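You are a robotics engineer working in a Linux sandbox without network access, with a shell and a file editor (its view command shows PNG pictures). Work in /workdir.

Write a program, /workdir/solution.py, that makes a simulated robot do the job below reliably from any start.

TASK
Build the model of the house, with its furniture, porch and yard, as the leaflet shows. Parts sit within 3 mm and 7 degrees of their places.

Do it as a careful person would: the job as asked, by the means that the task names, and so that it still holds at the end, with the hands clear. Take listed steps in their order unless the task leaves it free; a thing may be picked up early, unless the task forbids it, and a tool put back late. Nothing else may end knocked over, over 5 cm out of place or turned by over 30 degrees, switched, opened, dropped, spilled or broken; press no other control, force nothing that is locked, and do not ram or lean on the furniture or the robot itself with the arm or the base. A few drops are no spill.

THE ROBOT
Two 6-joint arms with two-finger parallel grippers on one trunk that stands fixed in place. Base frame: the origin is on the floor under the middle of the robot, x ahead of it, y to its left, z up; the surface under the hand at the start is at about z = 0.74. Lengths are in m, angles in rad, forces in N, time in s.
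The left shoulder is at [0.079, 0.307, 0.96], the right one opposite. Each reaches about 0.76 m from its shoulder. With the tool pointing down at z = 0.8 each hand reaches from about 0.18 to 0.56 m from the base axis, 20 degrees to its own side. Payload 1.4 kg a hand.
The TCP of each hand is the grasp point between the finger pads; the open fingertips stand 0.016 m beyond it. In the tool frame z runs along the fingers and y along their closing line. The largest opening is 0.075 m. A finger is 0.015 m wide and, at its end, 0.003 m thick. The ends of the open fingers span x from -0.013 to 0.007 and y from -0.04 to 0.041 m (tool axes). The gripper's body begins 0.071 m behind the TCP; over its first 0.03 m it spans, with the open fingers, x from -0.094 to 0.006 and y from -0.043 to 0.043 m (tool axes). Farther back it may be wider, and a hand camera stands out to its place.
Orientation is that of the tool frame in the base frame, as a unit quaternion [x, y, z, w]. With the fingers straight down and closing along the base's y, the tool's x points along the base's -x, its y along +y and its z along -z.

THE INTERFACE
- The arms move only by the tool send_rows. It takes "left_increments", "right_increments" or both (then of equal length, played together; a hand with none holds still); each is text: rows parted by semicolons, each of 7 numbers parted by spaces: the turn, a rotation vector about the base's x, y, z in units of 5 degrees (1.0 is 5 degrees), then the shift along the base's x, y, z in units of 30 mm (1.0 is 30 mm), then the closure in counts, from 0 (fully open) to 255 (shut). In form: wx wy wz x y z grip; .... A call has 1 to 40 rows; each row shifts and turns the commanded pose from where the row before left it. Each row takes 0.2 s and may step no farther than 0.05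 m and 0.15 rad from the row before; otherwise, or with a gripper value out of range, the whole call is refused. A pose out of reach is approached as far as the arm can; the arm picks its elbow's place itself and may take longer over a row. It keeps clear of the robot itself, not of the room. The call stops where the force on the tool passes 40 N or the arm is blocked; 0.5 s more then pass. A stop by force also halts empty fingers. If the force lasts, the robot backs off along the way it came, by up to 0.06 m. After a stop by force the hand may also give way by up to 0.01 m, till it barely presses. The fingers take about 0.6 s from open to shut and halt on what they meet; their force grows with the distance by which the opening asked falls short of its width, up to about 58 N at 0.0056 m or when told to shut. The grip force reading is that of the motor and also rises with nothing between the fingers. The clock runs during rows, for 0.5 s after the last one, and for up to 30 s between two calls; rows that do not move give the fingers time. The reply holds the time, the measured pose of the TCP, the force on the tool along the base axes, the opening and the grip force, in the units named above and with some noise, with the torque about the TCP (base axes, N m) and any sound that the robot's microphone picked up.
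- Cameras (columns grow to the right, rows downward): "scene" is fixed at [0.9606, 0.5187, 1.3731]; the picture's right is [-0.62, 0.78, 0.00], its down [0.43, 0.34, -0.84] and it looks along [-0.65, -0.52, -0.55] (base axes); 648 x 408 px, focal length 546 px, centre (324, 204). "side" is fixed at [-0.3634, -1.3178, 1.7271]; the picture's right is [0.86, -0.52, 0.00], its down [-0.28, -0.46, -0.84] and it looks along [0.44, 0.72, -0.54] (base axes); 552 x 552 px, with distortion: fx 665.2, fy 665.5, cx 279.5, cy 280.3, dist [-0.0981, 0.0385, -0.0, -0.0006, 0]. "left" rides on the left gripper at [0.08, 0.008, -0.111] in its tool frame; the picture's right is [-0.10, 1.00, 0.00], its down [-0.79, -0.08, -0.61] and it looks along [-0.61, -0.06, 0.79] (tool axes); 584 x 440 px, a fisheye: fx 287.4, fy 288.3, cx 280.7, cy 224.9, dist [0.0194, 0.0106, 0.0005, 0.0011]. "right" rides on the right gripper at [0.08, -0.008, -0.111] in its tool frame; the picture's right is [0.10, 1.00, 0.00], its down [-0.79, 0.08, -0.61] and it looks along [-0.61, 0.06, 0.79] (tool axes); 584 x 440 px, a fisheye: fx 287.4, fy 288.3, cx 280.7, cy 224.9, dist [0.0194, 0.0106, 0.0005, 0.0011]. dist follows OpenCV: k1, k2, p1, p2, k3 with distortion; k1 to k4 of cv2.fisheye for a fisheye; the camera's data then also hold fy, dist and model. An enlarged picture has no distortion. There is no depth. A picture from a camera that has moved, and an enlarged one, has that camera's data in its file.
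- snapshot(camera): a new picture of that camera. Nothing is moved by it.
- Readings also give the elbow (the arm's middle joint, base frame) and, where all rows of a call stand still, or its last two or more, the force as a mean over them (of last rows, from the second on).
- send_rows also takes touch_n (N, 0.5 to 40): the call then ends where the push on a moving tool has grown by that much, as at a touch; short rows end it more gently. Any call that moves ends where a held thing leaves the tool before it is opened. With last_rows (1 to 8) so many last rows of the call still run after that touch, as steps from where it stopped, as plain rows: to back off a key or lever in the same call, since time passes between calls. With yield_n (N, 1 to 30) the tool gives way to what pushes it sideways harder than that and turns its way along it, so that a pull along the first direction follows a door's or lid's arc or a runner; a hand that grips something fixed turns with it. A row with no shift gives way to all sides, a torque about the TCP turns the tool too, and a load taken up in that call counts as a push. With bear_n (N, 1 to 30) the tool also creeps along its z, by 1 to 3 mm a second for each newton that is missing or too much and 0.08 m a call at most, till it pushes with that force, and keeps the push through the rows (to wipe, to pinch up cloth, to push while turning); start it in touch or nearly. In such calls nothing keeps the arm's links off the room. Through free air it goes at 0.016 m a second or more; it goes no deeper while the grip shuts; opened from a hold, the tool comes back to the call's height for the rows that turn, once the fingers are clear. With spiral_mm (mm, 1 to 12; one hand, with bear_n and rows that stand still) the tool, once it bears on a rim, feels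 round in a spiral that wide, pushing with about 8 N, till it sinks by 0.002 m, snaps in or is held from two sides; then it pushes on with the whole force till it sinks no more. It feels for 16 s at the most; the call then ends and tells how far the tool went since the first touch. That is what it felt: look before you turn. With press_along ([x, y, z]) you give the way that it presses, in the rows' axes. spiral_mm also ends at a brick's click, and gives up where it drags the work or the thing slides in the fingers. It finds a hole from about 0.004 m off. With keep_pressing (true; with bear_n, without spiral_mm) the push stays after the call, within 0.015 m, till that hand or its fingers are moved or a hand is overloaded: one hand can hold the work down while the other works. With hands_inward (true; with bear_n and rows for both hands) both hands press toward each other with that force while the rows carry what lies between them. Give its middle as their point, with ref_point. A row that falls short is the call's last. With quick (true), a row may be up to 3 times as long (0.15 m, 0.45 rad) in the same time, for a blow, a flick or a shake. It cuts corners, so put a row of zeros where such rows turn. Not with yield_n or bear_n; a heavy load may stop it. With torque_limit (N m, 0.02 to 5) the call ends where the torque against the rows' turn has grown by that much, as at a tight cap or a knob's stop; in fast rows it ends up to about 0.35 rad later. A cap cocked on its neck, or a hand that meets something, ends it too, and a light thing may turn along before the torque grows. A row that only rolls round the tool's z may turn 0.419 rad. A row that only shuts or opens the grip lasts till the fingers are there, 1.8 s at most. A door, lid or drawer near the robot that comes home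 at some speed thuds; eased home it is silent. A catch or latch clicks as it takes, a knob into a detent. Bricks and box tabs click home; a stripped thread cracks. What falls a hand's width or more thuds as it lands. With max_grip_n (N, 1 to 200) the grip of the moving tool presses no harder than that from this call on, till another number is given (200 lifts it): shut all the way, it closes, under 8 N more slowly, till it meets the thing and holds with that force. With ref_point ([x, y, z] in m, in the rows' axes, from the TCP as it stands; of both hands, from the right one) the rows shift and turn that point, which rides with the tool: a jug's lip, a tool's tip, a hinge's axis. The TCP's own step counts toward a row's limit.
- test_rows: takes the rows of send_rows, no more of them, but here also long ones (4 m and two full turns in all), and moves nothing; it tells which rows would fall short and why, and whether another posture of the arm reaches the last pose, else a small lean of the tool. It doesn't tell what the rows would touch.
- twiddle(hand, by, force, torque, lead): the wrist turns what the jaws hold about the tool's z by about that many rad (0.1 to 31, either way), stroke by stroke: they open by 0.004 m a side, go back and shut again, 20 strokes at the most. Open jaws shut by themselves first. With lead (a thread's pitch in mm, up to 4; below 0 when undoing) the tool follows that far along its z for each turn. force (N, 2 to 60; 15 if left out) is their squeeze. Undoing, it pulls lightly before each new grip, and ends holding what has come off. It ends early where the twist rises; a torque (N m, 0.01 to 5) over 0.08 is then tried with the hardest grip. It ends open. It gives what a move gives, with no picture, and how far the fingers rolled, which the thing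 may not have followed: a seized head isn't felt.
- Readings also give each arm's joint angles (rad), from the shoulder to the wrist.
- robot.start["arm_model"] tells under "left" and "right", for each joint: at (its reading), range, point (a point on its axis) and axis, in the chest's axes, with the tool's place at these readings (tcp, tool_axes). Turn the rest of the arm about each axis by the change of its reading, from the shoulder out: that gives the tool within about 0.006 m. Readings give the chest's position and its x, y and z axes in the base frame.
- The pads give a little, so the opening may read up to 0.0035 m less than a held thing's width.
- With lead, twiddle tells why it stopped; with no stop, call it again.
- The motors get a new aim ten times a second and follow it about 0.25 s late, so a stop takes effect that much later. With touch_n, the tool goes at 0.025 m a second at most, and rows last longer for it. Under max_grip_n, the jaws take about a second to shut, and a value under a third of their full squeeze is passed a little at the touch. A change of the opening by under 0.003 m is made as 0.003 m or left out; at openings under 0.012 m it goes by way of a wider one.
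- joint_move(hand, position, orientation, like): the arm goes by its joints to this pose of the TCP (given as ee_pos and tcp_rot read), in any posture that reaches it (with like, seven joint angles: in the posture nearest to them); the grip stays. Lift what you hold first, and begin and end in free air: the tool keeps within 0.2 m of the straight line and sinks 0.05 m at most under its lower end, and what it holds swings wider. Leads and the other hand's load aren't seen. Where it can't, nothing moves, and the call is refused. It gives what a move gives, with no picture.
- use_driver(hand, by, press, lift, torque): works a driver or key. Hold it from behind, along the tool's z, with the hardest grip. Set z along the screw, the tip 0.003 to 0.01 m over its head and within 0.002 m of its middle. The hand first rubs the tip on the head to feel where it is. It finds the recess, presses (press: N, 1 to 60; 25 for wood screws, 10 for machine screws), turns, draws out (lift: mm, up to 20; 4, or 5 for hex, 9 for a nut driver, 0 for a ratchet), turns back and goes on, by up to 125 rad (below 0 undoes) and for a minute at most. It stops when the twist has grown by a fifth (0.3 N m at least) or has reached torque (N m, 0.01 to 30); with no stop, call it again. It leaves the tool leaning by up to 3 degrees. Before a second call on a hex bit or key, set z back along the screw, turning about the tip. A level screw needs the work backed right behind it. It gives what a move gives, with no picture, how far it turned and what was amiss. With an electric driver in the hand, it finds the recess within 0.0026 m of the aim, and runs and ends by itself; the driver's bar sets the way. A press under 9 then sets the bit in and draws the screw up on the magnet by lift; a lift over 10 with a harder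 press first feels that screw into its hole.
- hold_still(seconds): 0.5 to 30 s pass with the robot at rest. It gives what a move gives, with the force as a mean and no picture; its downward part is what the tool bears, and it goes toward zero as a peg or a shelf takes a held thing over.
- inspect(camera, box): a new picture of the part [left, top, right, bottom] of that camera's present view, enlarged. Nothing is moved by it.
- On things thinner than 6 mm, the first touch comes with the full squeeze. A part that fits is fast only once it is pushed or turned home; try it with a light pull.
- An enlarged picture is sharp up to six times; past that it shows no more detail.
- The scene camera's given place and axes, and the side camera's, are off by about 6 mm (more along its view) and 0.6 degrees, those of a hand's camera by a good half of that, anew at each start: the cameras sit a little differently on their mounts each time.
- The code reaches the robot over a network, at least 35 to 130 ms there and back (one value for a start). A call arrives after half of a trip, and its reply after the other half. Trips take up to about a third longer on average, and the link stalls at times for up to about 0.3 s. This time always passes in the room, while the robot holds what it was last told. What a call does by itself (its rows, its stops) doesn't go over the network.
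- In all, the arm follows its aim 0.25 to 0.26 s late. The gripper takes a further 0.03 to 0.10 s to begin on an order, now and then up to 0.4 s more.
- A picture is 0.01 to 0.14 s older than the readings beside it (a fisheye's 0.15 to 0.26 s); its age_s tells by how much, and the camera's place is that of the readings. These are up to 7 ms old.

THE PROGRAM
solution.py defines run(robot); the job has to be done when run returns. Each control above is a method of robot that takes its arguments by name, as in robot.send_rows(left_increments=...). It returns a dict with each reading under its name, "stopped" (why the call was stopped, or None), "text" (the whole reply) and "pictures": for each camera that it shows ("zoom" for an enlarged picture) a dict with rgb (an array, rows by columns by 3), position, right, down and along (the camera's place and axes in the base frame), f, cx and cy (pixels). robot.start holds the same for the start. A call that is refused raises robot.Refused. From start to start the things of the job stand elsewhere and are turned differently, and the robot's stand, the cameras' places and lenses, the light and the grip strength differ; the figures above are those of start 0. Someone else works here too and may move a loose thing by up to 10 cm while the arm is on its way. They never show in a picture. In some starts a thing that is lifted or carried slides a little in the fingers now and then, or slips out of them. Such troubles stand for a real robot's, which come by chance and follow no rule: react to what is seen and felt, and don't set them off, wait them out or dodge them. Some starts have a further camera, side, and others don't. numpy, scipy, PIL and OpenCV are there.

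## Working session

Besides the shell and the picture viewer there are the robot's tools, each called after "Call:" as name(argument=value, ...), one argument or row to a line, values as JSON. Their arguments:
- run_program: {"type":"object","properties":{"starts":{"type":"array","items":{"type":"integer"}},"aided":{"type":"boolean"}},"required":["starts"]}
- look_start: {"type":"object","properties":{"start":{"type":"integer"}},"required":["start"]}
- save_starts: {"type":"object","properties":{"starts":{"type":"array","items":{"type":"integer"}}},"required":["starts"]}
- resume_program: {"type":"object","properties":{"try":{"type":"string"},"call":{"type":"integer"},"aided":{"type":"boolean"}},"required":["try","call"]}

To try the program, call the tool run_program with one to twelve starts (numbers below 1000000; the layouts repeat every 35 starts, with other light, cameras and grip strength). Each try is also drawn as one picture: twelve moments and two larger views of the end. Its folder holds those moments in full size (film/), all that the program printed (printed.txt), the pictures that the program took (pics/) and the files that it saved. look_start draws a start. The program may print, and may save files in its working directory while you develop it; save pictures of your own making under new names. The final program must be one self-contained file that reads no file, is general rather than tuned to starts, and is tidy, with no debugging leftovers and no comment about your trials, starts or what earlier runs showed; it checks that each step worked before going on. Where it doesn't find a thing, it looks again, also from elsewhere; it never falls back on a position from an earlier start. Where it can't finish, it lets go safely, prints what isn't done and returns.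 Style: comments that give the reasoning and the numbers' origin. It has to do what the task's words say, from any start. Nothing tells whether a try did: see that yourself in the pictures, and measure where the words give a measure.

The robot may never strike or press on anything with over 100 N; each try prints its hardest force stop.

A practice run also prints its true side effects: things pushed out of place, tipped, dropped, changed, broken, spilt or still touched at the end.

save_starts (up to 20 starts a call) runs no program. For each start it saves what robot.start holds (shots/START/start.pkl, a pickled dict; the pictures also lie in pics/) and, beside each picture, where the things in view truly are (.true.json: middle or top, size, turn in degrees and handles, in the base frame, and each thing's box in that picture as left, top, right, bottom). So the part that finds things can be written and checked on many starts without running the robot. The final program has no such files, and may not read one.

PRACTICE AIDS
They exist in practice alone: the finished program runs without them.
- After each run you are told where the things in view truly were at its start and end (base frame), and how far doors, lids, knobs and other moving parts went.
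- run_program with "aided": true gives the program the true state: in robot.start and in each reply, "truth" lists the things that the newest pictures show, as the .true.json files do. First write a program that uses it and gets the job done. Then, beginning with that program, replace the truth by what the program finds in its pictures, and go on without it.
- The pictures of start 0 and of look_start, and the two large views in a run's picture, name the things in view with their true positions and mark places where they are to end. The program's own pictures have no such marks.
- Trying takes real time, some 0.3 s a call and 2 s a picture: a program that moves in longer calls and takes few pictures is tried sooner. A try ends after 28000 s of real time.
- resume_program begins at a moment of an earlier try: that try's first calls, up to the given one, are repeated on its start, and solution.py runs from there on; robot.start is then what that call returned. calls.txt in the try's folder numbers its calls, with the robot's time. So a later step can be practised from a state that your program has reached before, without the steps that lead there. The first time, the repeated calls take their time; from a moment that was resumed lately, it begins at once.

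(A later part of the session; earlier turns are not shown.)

```bash
cd /workdir/dev; cat g_eyes.py
```

```text
# ----------------------------------------------------------------------------------------------
# The scene: what is known of the room, and the looking that keeps it up to date. Its frame is
# the robot's, except that it is tied to the lawn base, to which the arms are calibrated.
# ----------------------------------------------------------------------------------------------

TOP = Body(Shape([box(3000, 3000, (700, TABLE_TOP / MM))]), np.eye(4))
MAT_TOP, LAWN_TOP = TABLE_TOP + MAT * MM, TABLE_TOP + (MAT + LAWN) * MM
# Until the kit has been looked over, the hands keep above all of it and short of the leaflet.
UNSEEN_KIT = Body(Shape([box(3000, 3000, (700, 865))]), np.eye(4))
UNSEEN_LEAFLET = Body(Shape([box((530, 900), 3000, (700, 1100))]), np.eye(4))
WORKSPACE = np.array([(0.16, -0.62), (0.7, 0.56)])  # the part of the table that the hands can reach
# How far things may be off when a picture is fitted: what lies flat, what is seated, what is loose.
FLAT, SEATED, LOOSE = spread((0.02, 0.02, 0.1), (0.3, 0.3, 0.05)), spread(0.3, 0.3), spread(1.5, 1.5)


def level(T, z):
    return at(T[0, 3] / MM, T[1, 3] / MM, z / MM, np.arctan2(T[1, 0], T[0, 0]) / DEG)


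class Scene:
    def __init__(self, robot):
        self.robot, self.lenses = robot, robot.start['pictures']
        self.arms = left, right = Arm(robot, 'left'), Arm(robot, 'right')
        left.other, right.other = right, left
        self.forget()

    def forget(self):
        """All parts exist from the start, though it isn't known where."""
        for arm in self.arms:
            arm.forget()
        self.tray, self.base = Part(TRAY), Part(BASE)
        self.parts, self.seats = [self.base] + [Part(kind) for kind, _, _ in STEPS], []
        for kind, under, T in STEPS:
            self.seats.append(Seat(kind, T, next(part for part in self.parts if part.kind is under), GATES.get(kind),
                                   next((seat for seat in self.seats if seat.kind is under), None)))
        self.doubts, self.leaflet, self.unseen = {}, UNSEEN_LEAFLET, [UNSEEN_KIT]

    @property
    def things(self):
        """All whose place is known. What sits on a lost part has gone with it."""
        return [thing for thing in (TOP, self.tray, *self.parts) if not any(body.lost for body in thing.lineage())]

    @property
    def missing(self):
        return sorted((part for part in self.parts if part.lost), key=lambda part: -part.shape.radius)

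    @property
    def doubtful(self):
        """The things that didn't show where they should, or may have been pushed."""
        return [thing for thing in self.things if thing in self.doubts]

    def riders(self, part):
        """The part and all that sits on it."""
        return [rider for rider in self.parts if part in rider.lineage() and (rider is part or not rider.lost)]

    def whole(self, part):
        """The part and all that sits on it as one kind, to be searched for."""
        pieces = [(inv(part.T) @ rider.T, rider.shape) for rider in self.riders(part) if rider is not part]
        if not pieces:
            return part.kind
        solids = [Solid(apply(T, solid.corners) / MM, solid.colour) for T, shape in pieces for solid in shape.solids]
        lines = [np.r_[apply(T, line[:2]), line[2:] @ T[:3, :3].T]
                 for T, shape in [(np.eye(4), part.shape), *pieces] for line in shape.edges[shape.painted]]
        return Kind(part.kind.name, Shape(part.shape.solids + solids, lines, part.shape.patches), 1, [])

    def sitter(self, seat):
        return next((part for part in self.things if part.parent is seat.parent and part.kind is seat.kind and seat.holds(part)), None)

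    def place(self, part, T):
        """Take note of where a part stands: in a seat, or loose."""
        if part is self.base and not self.tray.lost:
            T = self.tray.T @ level(inv(self.tray.T) @ T, LAWN * MM)
        part.attach(None, T)
        part.attach(next((seat.parent for seat in self.seats if seat.kind is part.kind and seat.parent in self.things and seat.holds(part)), None))
        part.lost = False
        for rider in self.riders(part):
            self.doubts.pop(rider, None)

    def obstacles(self, *but):
        bodies = [thing for thing in self.things if thing not in but] + [self.leaflet, *self.unseen]
        if self.base.placed and (self.base.lost or self.base in self.doubts):
            # The house may stand anywhere within 10 cm of where it stood.
            top = max(rider.corners[:, 2].max() for rider in self.riders(self.base))
            bodies.append(Body(Shape([box(460, 400, (700, top / MM))]), level(self.base.T, 0)))
        return bodies

    def own_bodies(self):
        """The robot as it stands at this moment."""
        return TRUNK + [Body(body.shape, body.local, body.parent) for arm in self.arms for body in (*arm.links, arm.hand)]

    def go(self, arm, goal):
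        """Go to these joint angles through free air."""
        for q in route(arm, goal, self.obstacles(arm.load) + arm.other.bodies()):
            arm.trail.append(arm.q)
            arm.follow([q])
        arm.free_lag = arm.lag

    def park(self, arm):
        if not arm.parked:
            self.go(arm, PARKED)

    def travel(self, arm, goal):
        """As go, but the other arm makes way if it has to."""
        ahead = np.linspace(arm.q, goal, 12)[1:]
        if not arm.other.load and arm.clearance(ahead, WIDEST, arm.other.bodies(), arm.cargo).min() < MARGIN:
            self.park(arm.other)
        self.go(arm, goal)

    def face(self, arms, target, eyes, subject=None, others=(), bearing=CLEAR_VIEW):
        """Turn the camera of one of these arms to target, from another side than these eyes. That arm, or None.

        subject is a body that should show well. others are in the way besides the things.
        """
        choices = []
        for arm in arms:
            obstacles = self.obstacles(arm.load) + list(others) + (arm.other.bodies() if arm.other.load else [])
            q = viewpoints(arm, target, (0.24, 0.3, 0.37), obstacles, bearing)
            if len(q):
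                cameras = arm.cameras(q)
                sight = unit(target - cameras[:, :3, 3])
                novelty = np.min([np.full(len(q), 1.2)] + [angle(sight, unit(target - eye[:3, 3])) + 0.3 * angle(cameras[:, :3, 0], eye[:3, 0])
                                                           for eye in eyes], 0)
                # From 35 degrees off the vertical, tops and sides show about equally well.
                worth = (novelty - (angle(sight, -Z) - 35 * DEG) ** 2 - 0.1 * length((q - arm.q) * LEVERS)
                         - length(target - cameras[:, :3, 3]) - 2 * bool(arm.load))
                # The robot's platform must not stand between, nor close beside the line of sight.
                lines = target - sight[:, None] * np.linspace(0.03, 0.24, 8)[:, None]
                worth -= 3 * (gaps(lines, 0, TRUNK).min(1) < 0.015)
                best = np.argsort(-worth)
                best = best[np.unique(np.round(cameras[best, :3, 3] / 0.03), axis=0, return_index=True)[1]]
                choices += [(worth[i], arm, q[i], cameras[i, :3, 3]) for i in best]
        choices = sorted(choices, key=lambda choice: -choice[0])[:60]
        if subject:
            # What the last view tells least is how far along it, across the table, a thing is.
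            blind = unit((target - eyes[-1][:3, 3]) * (1, 1, 0.2)) if eyes else Z
            screens = [thing for thing in self.things if getattr(thing, 'kind', None) is not subject.kind or not subject.near(thing)]
            screens += TRUNK + [body for body in others if not isinstance(body, Keepout)]
            choices.sort(key=lambda choice: -0.5 * choice[0] - np.log(1 + telling(choice[3], subject, screens, blind)))
        for _, arm, q, _ in choices[:3]:
            try:
                self.travel(arm, q)
                return arm
            except NoWay:
                continue
        return None

    def pictures(self, arms, points=None, border=0.03):
        """New views from these hands, enlarged to the points and a border round them if that shows more."""
        replies = []
        for arm in arms:
            arm.update()
            frame = None if points is None else View(self.lenses[arm.name], arm.camera).frame(points, border)
            replies.append(self.robot.inspect(camera=arm.name, box=frame) if frame else self.robot.snapshot(camera=arm.name))
        return [View(*reply['pictures'].values(), arm.camera, self.own_bodies()) for arm, reply in zip(arms, replies)]

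    def refit(self, views, part, doubt):
        """Fit a part that may be this far off to views whose cameras are known. Its support."""
        things = self.things
        for view in views:
            view.claim([thing for thing in things[1:] if thing is not part], things)
        return best_fit([(view, part) for view in views], things, part, doubt) if views else UNTOLD

    def face_about(self, views, part):
        """Turn a part that has a front round, if it shows better so; says whether. What is alike both ways cancels out."""
        if len(part.kind.turns) > 1 or part is self.base or len(self.riders(part)) > 1:
            return False
        T, results = part.local, []
        for part.local in (T, T @ at(yaw=180)):
            matches = fit([(view, part) for view in views], self.things, {part: (part.local, LOOSE)}, 2 * MM)[0]
            results.append((sum(m.support() - UNTOLD * m.count for m in matches), part.local))
        turned = results[1][0] > results[0][0] + 3
        part.local = results[1][1] if turned else T
        return turned

    def locate(self, view, bodies, prior, reach):
        """Fit a camera to known bodies. If they show poorly, it may be off by more than its arm's filter knows."""
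        camera, things, pairs = view.camera, self.things, [(view, body) for body in bodies]
        view.claim([], [])
        matches = fit(pairs, things, {camera: prior}, reach)[0]
        T, plain = camera.local, support(matches)
        if matches and plain < PLAIN:
            camera.local = prior[0]
            if best_fit([(view, m.body) for m in matches], things, camera, prior[1] + spread(0.2, 1.2)) < max(plain + 0.04, SHOWN):
                camera.local = T

    def measure(self, views, subject=None, doubt=None, keep=(), reach=3 * MM):
        """Fit the hands' cameras, a subject and all else that shows to new views. Says whether the subject showed.

        The arms learn from it. Bystanders may give a little, but only those in keep stay so; if they
        don't show where they should, they are noted as doubtful.
        """
        arms, things = [arm for arm in self.arms if any(view.camera is arm.camera for view in views)], self.things
        bystanders = [thing for thing in things[1:] if thing is not subject and self.doubts.keys().isdisjoint(thing.lineage())]
        priors = {thing: (thing.local, FLAT if thing in (self.tray, self.base) else SEATED if thing.seated else LOOSE) for thing in bystanders}
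        priors |= {arm.camera: arm.calibration.predict()[:2] for arm in arms}
        # First the cameras, so that it is known which edges are the bystanders'.
        for view in views:
            self.locate(view, bystanders, priors[view.camera], reach)
        matches, covariances = fit(list(itertools.product(views, bystanders)), things, priors, 2.5 * MM)
        if subject:
            priors[subject] = subject.local, doubt
            self.refit(views, subject, doubt)
            matches, covariances = fit([(m.view, m.body) for m in matches] + [(view, subject) for view in views], things, priors, 1.5 * MM)
        shown = not subject or support(matches, subject) > SHOWN
        self.doubts |= {thing: support(matches, thing) for thing in bystanders if thing is not self.tray and support(matches, thing) < thing.alarm}
        sound = shown and not (self.base in bystanders and self.base in self.doubts)
        for body, (local, _) in priors.items():
            if not (shown if body is subject else sound) or (body in bystanders and body not in (self.tray, self.base, *keep)):
                body.local = local
        for arm in arms if sound else ():
            arm.calibration.learn(arm.camera.local, covariances[arm.camera])
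        return shown

    def look_over(self, places, views, part=None):
        """Add a view of each of these places to views; enlarged, if it is for the sake of a part."""
        for place in places:
            arm = self.face(self.arms, place, [view.camera.T for view in views[-3:]], part)
            if arm:
                views += self.pictures([arm], part.corners if part else None, 0.06)
                self.measure(views[-1:], reach=6 * MM)
        return views

    # ---- The first look round ----

    def search_base(self, view, seeds=None):
        """The base's score and pose as one view has it, with the camera up to some degrees off."""
        search = Search([view], [TOP])
        if seeds is None:
            seeds = search.seeds(BASE, BASE.rests[:1], grid(BASE.shape, (0.2, -0.3), (0.6, 0.2)) + Z * MAT * MM)
        return search.best(BASE.shape, seeds, six((2, 2, 3), 8), 8 * MM)

    def set_base(self, rough, overview):
        """The fixed camera knows its place better than a raw hand does: if it agrees, it sets the frame."""
        score, T = self.search_base(overview)
        agrees = score > FOUND and np.all(np.abs(difference(T, rough)) < six(12, 70))
        self.place(self.base, level(T if agrees else rough, LAWN_TOP))

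    def sees_base(self, views, reach):
        """Measure while the base is all that is known, and so fixes the frame. Says whether it showed."""
        T, self.base.alarm = self.base.T, SHOWN
        self.measure(views, reach=reach)
        self.base.local, self.base.alarm = T, GONE
        return self.doubts.pop(self.base, None) is None

    def calibrate(self, arm, overview):
        """Views of the base from all round, until five have taught the arm where it truly is."""
        eyes, good = [], []
        while len(good) < 5:
            known = not self.base.lost
            if len(eyes) > 11 or not self.face([arm], self.base.middle if known else np.array([0.37, -0.06, LAWN_TOP]), eyes):
                raise Trouble(f'the {arm.name} hand cannot see the lawn base')
            view, = self.pictures([arm])
            camera, doubt, _ = arm.calibration.predict()
            eyes.append(camera)
            score, T = self.search_base(view, camera @ inv(scattered(camera, 2 * doubt, 2500)) @ self.base.T if good else None)
            if score > FOUND:
                if not known:
                    self.set_base(T, overview)
                view.camera.local = self.base.T @ inv(T) @ camera
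                if self.sees_base([view], 2.5 * MM):
                    good.append(view)
        return good

    def measure_fingers(self, arm):
        """The camera's mount is off by up to a centimetre; its own fingers, narrow and wide, tell how."""
        given, eyes, results = arm.hand.local, [], []
        doubt = spread(0.4, (3, 3, 6))
        # The dark fingers show best against the lawn.
        while len(eyes) < 4 and self.face([arm], self.base.middle, eyes, bearing=BEHIND_FINGERS):
            eyes.append(arm.camera.T)
            camera, hand, pairs = Body(FIELD, np.eye(4)), Body(Shape(finger_solids(14, 7)), given), []
            for opening in (0.014, WIDEST):
                arm.open(opening)
                fingers = Shape(finger_solids(arm.opening / MM, 7))
                view, = self.pictures([arm], apply(arm.hand.T, fingers.corners[fingers.corners[:, 2] > -0.03]), 0.015)
                view.camera, view.blockers = camera, [Body(RAIL, np.eye(4), hand)]
                pairs.append((view, Body(fingers, np.eye(4), hand)))
            results.append((best_fit(pairs, [], hand, doubt), hand.local))
            if results[-1][0] > 0.9 * PLAIN:
                break
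        arm.hand.local = max(results + [(1.1 * GONE, given)], key=lambda result: result[0])[1]

    def find_tray(self, views):
        """The mat lies lengthwise before the robot, under the base."""
        search = Search(views, self.things)
        seeds = pose(p=self.base.T[:3, 3] - Z * LAWN * MM) @ lattice(np.arange(-90, 91, 9), np.arange(-120, 121, 9), np.arange(-15, 16, 1.5))
        scatter = six((0.01, 0.01, 0.8), (5, 5, 0.1))
        _, T = search.best(LOADED_TRAY, seeds, scatter, 6 * MM)
        # Its many parallel edges leave false fits a few millimetres beside the true one.
        beside = T @ at((0, 5, -5, 0, 0), (0, 0, 0, 5, -5))
        score, T = search.polish(LOADED_TRAY, beside, np.diag(scatter ** 2), 3 * MM)
        if score < FOUND / 2:
            raise Trouble('the mat is not to be seen')
        self.tray.local, self.tray.shape, self.tray.lost = T, LOADED_TRAY, False
        self.leaflet = Body(leaflet_shape(110), at(205, 0, -MAT), self.tray)

    def find_leaflet(self, views):
        """If it can't be made out, the hands go on keeping off all the room where it might stand."""
        seeds = self.leaflet.T @ lattice(np.arange(-15, 50, 10), np.arange(-150, 151, 10), np.arange(-10, 11, 2)) @ SHEET_LEAN
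        score, T = Search(views, self.things).best(SHEET, seeds, six((0.01, 0.5, 1), (6, 6, 1)), 7 * MM)
        if score > FOUND:
            self.leaflet = Body(leaflet_shape(10), level(T, TABLE_TOP))

    def tour(self, views):
        """Views of both ends of the mat and of the table beyond them."""
        for side in (-1, 1):
            places = np.array([(-60, 250, 30), (110, 250, 30), (-60, 400, 0), (90, 400, 0), (200, 400, 0)]) * (1, side, 1) * MM
            self.look_over(apply(self.tray.T, places), views)
        return views

    def check_holders(self, views):
        """Tell which of the missing parts stand in the holders."""
        missing, search = self.missing, Search(views, self.things)
        worth = np.zeros((len(SLOTS), len(missing)))
        for row, (kinds, local) in zip(worth, SLOTS):
            for kind in kinds:
                part = Part(kind, local, self.tray)
                # The score knows the colours; the support has every window's edge.
                row[[kind is other.kind for other in missing]] = (search.score(kind.shape, part.T[None], 1.2 * MM)[0] + support(
                    [Matches(view, part, self.things, 1.5 * MM) for view in views], part))
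        for i, j in zip(*linear_sum_assignment(-worth)):
            if worth[i, j] > SHOWN + FOUND / 2:
                self.place(missing[j], self.tray.T @ SLOTS[i][1])

    def survey(self):
        picture = self.robot.snapshot(camera='scene')['pictures']['scene']
        overview, views = View(picture, Body(FIELD, camera_pose(picture)), self.own_bodies()), []
        for arm in self.arms:
            self.park(arm.other)
            views += self.calibrate(arm, overview)
            self.measure_fingers(arm)
        # Both arms have learnt from the same base only if the first still finds it in its place.
        if not (self.face(self.arms[:1], self.base.middle, []) and self.sees_base(self.pictures(self.arms[:1]), 5 * MM)):
            raise Trouble('the lawn base was moved')
        self.find_tray(views)
        self.tour(views)
        # The first views were taken with the arms still poorly known; fit all of them once more, together.
        priors = {view.camera: (view.camera.local, spread(0.3, 2.5)) for view in views} | {self.tray: (self.tray.local, 25 * FLAT)}
        fit(list(itertools.product(views, (self.base, self.tray))), self.things, priors, 3 * MM)
        self.find_leaflet(views)
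        self.check_holders(views)
        self.tray.shape = TRAY.shape
        self.find_missing(views, self.missing, WORKSPACE, MAT_TOP + 4 * MM)
        self.unseen = []

    # ---- Finding parts ----

    def confirm(self, part):
        """Some close looks at where a part is thought to be, to measure it afresh. Says whether it is there."""
        views, before = self.look_over([part.middle] * (3 if part.seated else 2), [], part), part.T
        others = [thing for thing in self.things if part not in thing.lineage()]
        score, T = Search(views, others).near(self.whole(part), before) if views else (0, before)
        there = score > LIKELY
        if part.seated and not part.lost:
            # In the house a part may be hidden or in deep shade. So it stays unless its edges are missing, or show better elsewhere.
            stays, local = self.refit(views, part, part.play), part.local
            part.attach(part.parent, T)
            if not there or self.refit(views, part, SEATED) < stays + 0.08:
                part.local, there = local, stays > GONE + 0.04
            T = part.T
        part.lost = not there
        if there:
            if part in self.doubts and length(apply(T, part.shape.corners) - apply(before, part.shape.corners)).max() < 2 * MM:
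                part.alarm = min(part.alarm, self.doubts[part] - 0.03)  # a false alarm: this part just shows poorly
            self.place(part, T)
            if self.face_about(views, part):
                self.place(part, part.T)
            part.searches = 0
        return there

    def find_missing(self, views, parts, area, highest=np.inf):
        """Search these views for some missing parts, between two corners of the table and no higher than this.

        Upright comes before lying, and the likeliest places first. Each find is to get a closer look.
        """
        search = Search(views, self.things)
        for rests, some in itertools.product((slice(1), slice(1, None)), (slice(700), slice(700, 3500))):
            guesses = {}
            for part in [part for part in parts if part.lost and (rests.stop or part is not self.base)]:
                kind = self.whole(part)
                places = grid(kind.shape, *area)
                places = places[(search.ground(places) < highest) & (gaps(places + Z * 0.02, 0, [self.leaflet]) > 0)]
                places = search.likely(kind.shape, places)[some]
                score, T = search.find(kind, kind.rests[rests], places) if len(places) else (0, None)
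                if score < FOUND or np.any((T[:2, 3] < WORKSPACE[0]) | (T[:2, 3] > WORKSPACE[1])):
                    continue
                if score > SURE and not part.placed:
                    self.place(part, T)
                    self.doubts[part] = 1
                    search.add(part)
                else:
                    guesses[score] = part, T
            for _, (part, T) in sorted(guesses.items(), reverse=True):
                was = part.parent, part.local
                part.attach(None, T)
                if search.sound(part.shape, T[None])[0] > 0.5 and self.confirm(part):
                    for rider in self.riders(part):
                        search.add(rider)
                else:
                    part.parent, part.local = was

    def seek(self):
        """Look for the missing parts round where they were last, then all over the table."""
        self.unseen = [UNSEEN_KIT]
        try:
            for arm in self.arms:
                self.park(arm)
            for part in self.missing:
                part.searches += 1
                if part.placed and part.lost:
                    middle = np.r_[part.middle[:2], MAT_TOP].clip((*WORKSPACE[0], 0), (*WORKSPACE[1], 1))
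                    # Things are moved by up to 10 cm, and bounce about as far.
                    views = self.look_over(middle + np.array([(1, 1, 0), (-1, -1, 0), (1, -1, 0), (-1, 1, 0)]) * 0.04, [])
                    self.find_missing(views, [part], middle[:2] + np.array([[-0.14], [0.14]]))
            if self.missing:
                views = self.tour(self.look_over(apply(self.tray.T, np.array([(0, -100, 0), (0, 100, 0)] * 2) * MM), []))
                self.find_missing(views, self.missing, WORKSPACE)
        finally:
            self.unseen = []
        for part in self.missing:
            if part.seated:  # it is nowhere else, so it is still in its seat and only shows poorly
                self.place(part, part.T)
                part.alarm = 0

    def inspect(self):
        """Look the house over from all round. What doesn't show where it should, or shows better elsewhere, is doubted."""
        house = self.riders(self.base)[1:]
        views = self.look_over([np.mean([part.middle for part in house], 0)] * 5, [])
        for part in house if self.base not in self.doubts else ():
            local, best = part.local, self.refit(views, part, part.play)
            part.local = local
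            plain = support(fit([(view, part) for view in views], self.things, {part: (local, SEATED)}, 1.2 * MM)[0])
            if plain < SHOWN:
                part.local = local
            if plain < part.alarm + 0.04 or best > max(plain + 0.07, SHOWN):
                self.doubts[part] = 1
```

```bash
cd /workdir/dev; cat e_find.py; cat ntools.py; cat n.py
```

```text
# ----------------------------------------------------------------------------------------------
# Finding: many poses of a shape are scored against all pictures at once, and the best are bred on.
# ----------------------------------------------------------------------------------------------

# The paints as the cameras show them in middling light.
COLOURS = {'beige': (206, 183, 141), 'blue': (90, 100, 104), 'brick': (106, 58, 43), 'brown': (78, 50, 31),
           'chimney': (128, 64, 49), 'green': (103, 128, 68), 'grey': (85, 81, 76), 'leaf': (59, 81, 47),
           'orange': (200, 115, 60), 'red': (172, 85, 70), 'rug': (66, 38, 28), 'slate': (95, 91, 90),
           'sofa': (105, 81, 52), 'tan': (105, 80, 55), 'trunk': (55, 43, 26), 'white': (178, 162, 138),
           'yellow': (158, 122, 42)}
# Directions all round, about 14 degrees apart.
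LOOKS = (about(2, np.arange(200) * 2.39996) @ about(1, np.arccos(np.linspace(0.995, -0.995, 200))))[:, :, 2]
SAMPLES = 48
FAN = np.cos((np.arange(8)[:, None] - np.arange(0, 8, 2)) * np.pi / 8) ** 2  # how much each edge direction has of four others
# The scores from which a find is worth a closer look, is believed after one, and needs none.
FOUND, LIKELY, SURE = 0.19, 0.28, 0.36


def tone(rgb):
    """Hue and brightness, in units of how much light and shade change them."""
    r, g, b = np.moveaxis(np.log(np.asarray(rgb, np.float32) + 10), -1, 0)
    return np.stack([(r - g) / 0.15, (b - g) / 0.18, (r + g + b) / 3 / 0.55], -1)


@functools.cache
def appearance(shape, look):
    """What shows of a shape from one direction: rows of edge point, its direction, face point, its tone."""
    eye = shape.middle + LOOKS[look] * max(0.25, 2 * shape.radius)
    points, along = shape.seen_edges(eye, shape.radius / 16)
    rays = unit(RANDOM.uniform(shape.low, shape.high, (400, 3)) - eye)
    reach = shape.cast(eye, rays)
    faces = eye + rays[np.isfinite(reach)] * reach[np.isfinite(reach), None]
    faces = [(*point, *tone(COLOURS[name])) for point, name in zip(faces, shape.colours(faces)) if name] or [(np.nan,) * 6]
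    return np.c_[np.resize(RANDOM.permutation(np.c_[points, unit(along)]), (SAMPLES, 6)), np.resize(faces, (SAMPLES, 6))].astype(np.float32)


def edge_maps(view):
    """For each pixel, how far it is (in thirds of a pixel) to an edge of each of eight directions."""
    gain = 8 / np.sqrt((view.image.mean(2, keepdims=True) + 40) / 160)
    dx, dy = (cv2.Sobel(view.image, cv2.CV_32F, *order, scale=1 / 8) * gain for order in ((1, 0), (0, 1)))
    floor = max(16, 2.5 * np.median(np.hypot(dx, dy).max(2)))  # well above this camera's grain
    edges = cv2.Canny(dx.astype(np.int16), dy.astype(np.int16), floor, 1.7 * floor, L2gradient=True) > 0
    slant = np.arctan2(2 * (dx * dy).sum(2), (dx * dx - dy * dy).sum(2)) / 2 + np.pi / 2
    maps = [cv2.distanceTransform(np.uint8(~edges | (np.abs(np.sin(slant - k * np.pi / 8)) > 0.33)), cv2.DIST_L2, 3)
            for k in range(8)]
    return np.minimum(3 * np.stack(maps, -1), 255).astype(np.uint8)


class Search:
    """Some pictures, and the bodies that are known to stand in them."""
    STEP = 4  # pixels between the rays that tell what the known bodies hide

    def __init__(self, views, known):
        self.views, self.known = views, list(known)
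        self.edges, self.tones = [edge_maps(view) for view in views], [tone(view.image) for view in views]
        grids = [np.stack(np.meshgrid(*(np.arange(0, n, self.STEP) + 1.5 for n in view.size)), -1) for view in views]
        self.rays = [view.rays(grid).reshape(-1, 3) for view, grid in zip(views, grids)]
        self.depths = [view.depth(rays, known).reshape(grid.shape[:2]) for view, rays, grid in zip(views, self.rays, grids)]
        for view in views:
            view.claim(known, known)

    def add(self, body):
        self.known.append(body)
        for view, rays, depth in zip(self.views, self.rays, self.depths):
            np.minimum(depth, body.cast(view.eye, rays).reshape(depth.shape), out=depth)
            view.claim([body], self.known, anew=False)

    def prospects(self, shape, middles):
        """By view and by place: the pixel of a shape's middle, the pixels to a metre there, and whether it shows."""
        for view, depth in zip(self.views, self.depths):
            sight = apply(inv(view.camera.T), middles)
            pixels, density = view.pixels(sight), view.f[0] / length(sight)
            u, v = (pixels + 0.5).clip(0, view.size - 1).astype(int).T
            clear = view.inside(pixels) & (depth[v // self.STEP, u // self.STEP] > length(sight))
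            near = view.inside(pixels, -0.7 * shape.radius * density) & (sight[:, 2] > 0)
            yield u, v, density, clear * 0.5 + near * 0.5

    def score(self, shape, poses, blur, rough=False):
        """How well the shape shows at each pose, from 0 to 1, with edges allowed to be off by blur.

        A rough score makes do with a quarter of the samples, in each pose's three best views.
        """
        total, weight = np.zeros(len(poses)), np.zeros(len(poses))
        samples = SAMPLES // 4 if rough else SAMPLES
        _, _, densities, shown = np.stack(list(self.prospects(shape, apply(poses, shape.middle))), 1)
        ranks = np.argsort(np.argsort(-densities * shown, 0), 0)
        used = (shown > 0) & (ranks < (3 if rough else 8))
        for view, edges, tones, depth, density, some in zip(self.views, self.edges, self.tones, self.depths, densities, used):
            for chunk in np.array_split(np.flatnonzero(some), some.sum() // 2000 + 1) if some.any() else ():
                M = (inv(view.camera.T) @ poses[chunk]).astype(np.float32)
                looks, which = np.unique((-apply(M, shape.middle)[:, None] @ M[:, :3, :3] @ LOOKS.T)[:, 0].argmax(1), return_inverse=True)
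                rows = np.array([appearance(shape, look)[:samples] for look in looks])[which]

                def lookup(points):
                    pixels = np.nan_to_num(view.pixels(points), nan=-9)
                    u, v = np.moveaxis((pixels + 0.5).clip(0, view.size - 1).astype(int), -1, 0)
                    return pixels, u, v, view.inside(pixels) & (depth[v // self.STEP, u // self.STEP] > length(points) - 8 * MM)

                points = apply(M, rows[..., :3])
                pixels, u, v, seen = lookup(points)
                k = direction(view.pixels(points + 1e-3 * rows[..., 3:6] @ M[:, :3, :3].swapaxes(1, 2)) - pixels)
                width = 3 * np.maximum(blur * density[chunk], 1.2)[:, None]
                along, across = (np.exp(-0.5 * (edges[v, u, (k + n) % 8] / width) ** 2) for n in (0, 4))
                # In clutter there are edges of every direction; those across count against.
                telling = seen * np.where(view.claimed(pixels, k), 0.2, 1)
                hits = (along - 0.4 * along * across) * telling * (telling > 0.5)
                line = hits.sum(1) / (telling.sum(1) + 1)
                # Long lines of other things fit a shape's edges of one direction only; so its worst direction counts, too.
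                worst = (((hits[:, None] @ FAN[k])[:, 0] + line[:, None]) / ((telling[:, None] @ FAN[k])[:, 0] + 1)).min(1)
                line = np.sqrt(line * worst)
                _, u, v, lit = lookup(apply(M, rows[:, :samples // 2, 6:9]))
                alike = np.nan_to_num(np.exp(-0.5 * length(tones[v, u] - rows[:, :samples // 2, 9:]) ** 2))
                paint = ((alike * lit).sum(1) + 0.5) / (lit.sum(1) + 1)
                # A picture counts as far as it shows the shape whole and large.
                share = seen.mean(1) * np.minimum(shape.radius * density[chunk] / 30, 1)
                total[chunk] += share * line * (0.25 + 0.75 * paint)
                weight[chunk] += share
        return total / (weight + 0.15)

    def likely(self, shape, places):
        """The places, raised onto what is under them; first those with the shape's colours and edges all round."""
        places = np.c_[places[:, :2], self.ground(places)]
        paints = tone([COLOURS[solid.colour] for solid in shape.solids if solid.colour])
        sums = np.zeros((3, len(places)))
        prospects = self.prospects(shape, places + Z * 0.6 * (shape.high - shape.low).min())
        for edges, tones, (u, v, density, shown) in zip(self.edges, self.tones, prospects):
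            radius = shape.radius * density
            weight = (shown == 1) * np.minimum(radius / 30, 1) ** 2
            sums += (weight, weight * np.exp(-0.5 * length(tones[v, u][:, None] - paints).min(1) ** 2),
                     weight * np.exp(-0.5 * (edges[v, u] / (3 * 0.6 * radius[:, None])) ** 2).mean(1))
        return places[np.argsort(-sums[1] * sums[2] / (sums[0] + 0.15) ** 2)]

    def ground(self, points):
        """The height of the known bodies under these points."""
        sky = np.r_[points.mean(0)[:2], 100]
        rays = unit(points - sky)
        return 100 + rays[:, 2] * cast(self.known, sky, rays)

    def seeds(self, kind, rests, places):
        """The poses of a kind resting in these ways at these places, turned all round."""
        step = min(1.3 * grid_step(kind.shape) / kind.shape.radius, 30 * DEG)
        poses = []
        for rest in rests:
            full = 2 * np.pi / (len(kind.turns) if abs(rest[2, 2]) > 0.99 else 1)
            turns = about(2, np.linspace(0, full, int(np.ceil(full / step)), endpoint=False))
            poses.append((pose(turns[:, None], places) @ rest).reshape(-1, 4, 4))
        return np.concatenate(poses)

    def breed(self, shape, seeds, scatter, blur, keep=4):
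        """The best few distinct poses near the seeds. scatter is how far off a seed may be."""
        if len(seeds) > 3000:
            seeds = seeds[np.argsort(-self.score(shape, seeds, blur, rough=True))[:max(1000, len(seeds) // 40)]]
        poses = distinct(shape, seeds[np.argsort(-self.score(shape, seeds, blur))], 2 * blur, 12 * keep)
        centring = pose(p=shape.middle)
        for narrowing, count in ((0.8, 8), (0.6, 5), (0.45, 3), (0.3, 2), (0.2, 1)):
            changes = RANDOM.normal(size=(len(poses), 32, 6)) * scatter * narrowing
            changes[:, 0] = 0
            changes[:, :12, [0, 1, 5]] = 0  # most things stand level on what is under them
            children = nudged(poses[:, None] @ centring, changes) @ inv(centring)
            scores = self.score(shape, children.reshape(-1, 4, 4), blur * narrowing).reshape(len(poses), -1)
            poses = children[np.arange(len(poses)), scores.argmax(1)][np.argsort(-scores.max(1))]
            poses = distinct(shape, poses, blur, count * keep)
        return poses

    def sound(self, shape, poses):
        """1 for a pose that rests on the known bodies; less if it hangs in the air or sticks in them."""
        inside = (gaps(apply(poses, shape.core), 0, self.known) < -0.5 * MM).mean(1)
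        resting = gaps(apply(poses, shape.skin(6 * MM)), 0, self.known).min(1) < 4 * MM
        return np.clip(1.25 - 4 * inside, 0, 1) * np.where(resting, 1, 0.6)

    def polish(self, shape, poses, covariance, reach):
        """Fit each of these poses; the best score and pose."""
        results = []
        for T in poses:
            body = Body(shape, T)
            fit([(view, body) for view in self.views], self.known, {body: (T, covariance)}, reach)
            results.append(body.T)
        scores = self.score(shape, np.array(results), 0.7 * MM) * self.sound(shape, np.array(results))
        return scores.max(), results[scores.argmax()]

    def best(self, shape, seeds, scatter, blur):
        return self.polish(shape, self.breed(shape, seeds, scatter, blur), np.diag(scatter ** 2), 0.7 * blur)

    def find(self, kind, rests, places):
        """The best score and pose of a part that lies loose at one of these places."""
        step = grid_step(kind.shape)
        tilt = min(8, 0.25 / kind.shape.radius)  # what a step of the mat's height does to a part of this size
        scatter = six((tilt, tilt, min(12, 0.6 * step / kind.shape.radius / DEG)), (0.6 * step / MM, 0.6 * step / MM, 3))
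        return self.best(kind.shape, self.seeds(kind, rests, places), scatter, 0.6 * step)

    def near(self, kind, T):
        """The best score and pose of a part that stands about at T, but may lean or face the other way."""
        shape = kind.shape
        scatter = six(min(10, 0.4 / shape.radius), 4)
        ways = [T] + [T @ at(yaw=180)] * (len(kind.turns) == 1)
        poses = [self.breed(shape, scattered(way, np.diag((1.5 * scatter) ** 2), 1500), scatter, 3 * MM) for way in ways]
        return self.polish(shape, [T, *np.concatenate(poses)], np.diag(scatter ** 2), 2.5 * MM)


def lattice(xs, ys, yaws):
    x, y, yaw = (v.ravel() for v in np.meshgrid(xs, ys, yaws))
    return at(x, y, 0, yaw)


def grid_step(shape):
    return max(5 * MM, shape.radius / 12)


def grid(shape, low, high):
    """Places over a rectangle of the table, as close as a search for this shape needs them."""
    x, y = np.meshgrid(*(np.arange(a, b, grid_step(shape)) for a, b in zip(low[:2], high[:2])))
    return np.c_[x.ravel(), y.ravel(), np.full(x.size, TABLE_TOP)]
import pickle,json,glob,sys,time
np.set_printoptions(precision=3,suppress=True,linewidth=170)
def draw(view,bodies,others=None,scale=2,crop=None,col=(255,0,255),sp=3,gain=1):
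    im=cv2.resize(view.rgb,None,fx=scale,fy=scale,interpolation=cv2.INTER_CUBIC if scale>=1 else cv2.INTER_AREA)
    if gain!=1: im=(255*(im/255.)**(1/gain)).astype(np.uint8)
    for b in bodies:
        P,_=view.edges_of(b,bodies if others is None else others,sp)
        if len(P):
            for u in (view.project(apply(b.T,P))+.5)*scale-.5: cv2.circle(im,tuple(np.round(u*16).astype(int)),11,col,-1,cv2.LINE_AA,4)
    if crop is not None: im=im[max(0,int(crop[1]*scale)):int(crop[3]*scale),max(0,int(crop[0]*scale)):int(crop[2]*scale)]
    return im
def show(ims,cols=3,name='a'):
    h=max(i.shape[0] for i in ims); w=max(i.shape[1] for i in ims); rows=-(-len(ims)//cols)
    o=np.zeros((h*rows,w*min(cols,len(ims)),3),np.uint8)
    for k,i in enumerate(ims): o[k//cols*h:k//cols*h+i.shape[0],k%cols*w:k%cols*w+i.shape[1]]=i
    cv2.imwrite(f'/workdir/v/{name}.png',o[...,::-1])
def label(im,t):
    im=np.ascontiguousarray(im); cv2.putText(im,str(t),(3,14),0,.45,(0,0,0),3); cv2.putText(im,str(t),(3,14),0,.45,(255,255,0),1); return im
def d6(d): return (d/six(1,1)).round(2)
def p6(T): return '(%.1f %.1f %.1f yaw %.1f lean %.1f)'%(*(T[:3,3]/MM),np.degrees(np.arctan2(T[1,0],T[0,0])),np.degrees(angle(T[:3,2],Z)))
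def truth(s):
    D={}
    for f in glob.glob(f'/workdir/shots/{s%35}/pics/*.true.json'):
        for t in json.load(open(f))['things']: D[(t['name'],tuple(t['centre']))]=t
    return list(D.values())
def start(s): return pickle.load(open(f'/workdir/shots/{s}/start.pkl','rb'))
def ortho(view,T,ur,vr,S=6,grid=10,gain=1.0):
    u=np.arange(ur[0],ur[1],1/S); v=np.arange(vr[1],vr[0],-1/S); U,V=np.meshgrid(u,v)
    px=view.project(apply(T,np.stack([U,V,0*U],-1)*MM)).astype(np.float32)
    im=cv2.remap(view.rgb,px,None,cv2.INTER_CUBIC); im=(255*(im/255.)**(1/gain)).astype(np.uint8); o=im.copy()
    for a in range(-600,600,grid):
        if ur[0]<=a<ur[1]: x=int(round((a-ur[0])*S)); cv2.line(o,(x,0),(x,o.shape[0]),(0,255,255),1); cv2.putText(im,str(a),(x+2,12),0,.4,(255,255,0),1); cv2.putText(o,str(a),(x+2,12),0,.4,(255,255,0),1)
        if vr[0]<a<=vr[1]: y=int(round((vr[1]-a)*S)); cv2.line(o,(0,y),(o.shape[1],y),(0,255,255),1); cv2.putText(im,str(a),(2,y-2),0,.4,(255,255,0),1); cv2.putText(o,str(a),(2,y-2),0,.4,(255,255,0),1)
    return cv2.addWeighted(im,.7,o,.3,0)
def frame(u,v,o=(0,0,0)): return pose(np.c_[u,v,np.cross(u,v)],np.array(o)*MM)
KINDS=list(dict.fromkeys(s[0] for s in STEPS))
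def use(f): exec(compile(open('/workdir/dev/'+f).read().rsplit("\nif __name__",1)[0],f,'exec'),globals())
def faces(matches,shape,blur=.7*MM,minw=8):
    """least squares outward shift of each plane of shape"""
    n=len(shape.planes); H=np.eye(n)/(2*MM)**2; g=np.zeros(n); W=np.zeros(n)
    for m in matches:
        if m.body.shape is not shape: continue
        r,w,world,normal=m.terms(blur); on=np.abs(m.points@shape.planes[:,:3].T+shape.planes[:,3])<.02*MM
        own=np.maximum.reduceat(m.points@shape.planes[:,:3].T+shape.planes[:,3],shape.first,axis=1)<.02*MM
        on&=np.repeat(own,np.diff(np.r_[shape.first,n]),axis=1)
        J=on*(normal@m.body.T[:3,:3]@shape.planes[:,:3].T); ww=4*w*min(1,60/m.count)
        H+=J.T@(J*ww[:,None]); g+=J.T@(r*ww); W+=(on*w[:,None]).sum(0)
    d=-np.linalg.solve(H,g); sd=np.sqrt(np.diag(np.linalg.inv(H)))
    for k,f in enumerate(shape.first):
        out=[]
        for i in range(f,f+len(shape.solids[k].planes)):
            p=shape.planes[i]; a=np.abs(p[:3]).argmax()
            if W[i]>minw and sd[i]<.5*MM: out.append(('%s%s %.1f>%.1f'%('+' if p[a]>0 else '-','xyz'[a],-p[3]*p[a]/MM,(-p[3]+d[i])*p[a]/MM)) if abs(p[a])>.999 else '%s%+.1f'%(p[:3].round(1),d[i]/MM))
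        print('   solid',k,*sorted(out,key=lambda s:s[1::-1]),sep='  ')
def plot(x,y,c=None,xr=(-30,30),yr=(-30,30),size=230,title='',step=10,line=False):
    im=np.full((size,size,3),255,np.uint8); X_=lambda v:int((v-xr[0])/(xr[1]-xr[0])*size); Y_=lambda v:int((yr[1]-v)/(yr[1]-yr[0])*size)
    for g in np.arange(-100,100)*step: cv2.line(im,(X_(g),0),(X_(g),size),(120,)*3 if g==0 else (225,)*3); cv2.line(im,(0,Y_(g)),(size,Y_(g)),(120,)*3 if g==0 else (225,)*3)
    if line: cv2.line(im,(X_(-99),Y_(-99)),(X_(99),Y_(99)),(0,160,0))
    for i in range(len(x)):
        t=0 if c is None else float(np.clip(c[i],-1,1)); cv2.circle(im,(X_(x[i]),Y_(y[i])),1,(int(255*max(t,0)),0,int(255*max(-t,0))),-1)
    cv2.rectangle(im,(0,0),(size-1,size-1),(0,0,0)); cv2.putText(im,title,(3,12),0,.4,(0,0,0)); return im
import os
for f in ['a_geom','b_parts','c_arm','d_fit','e_find','f_plan','g_eyes','h_build','z_log','ntools']:
    if os.path.exists('/workdir/dev/'+f+'.py'): exec(compile(open('/workdir/dev/'+f+'.py').read(),f+'.py','exec'))
```

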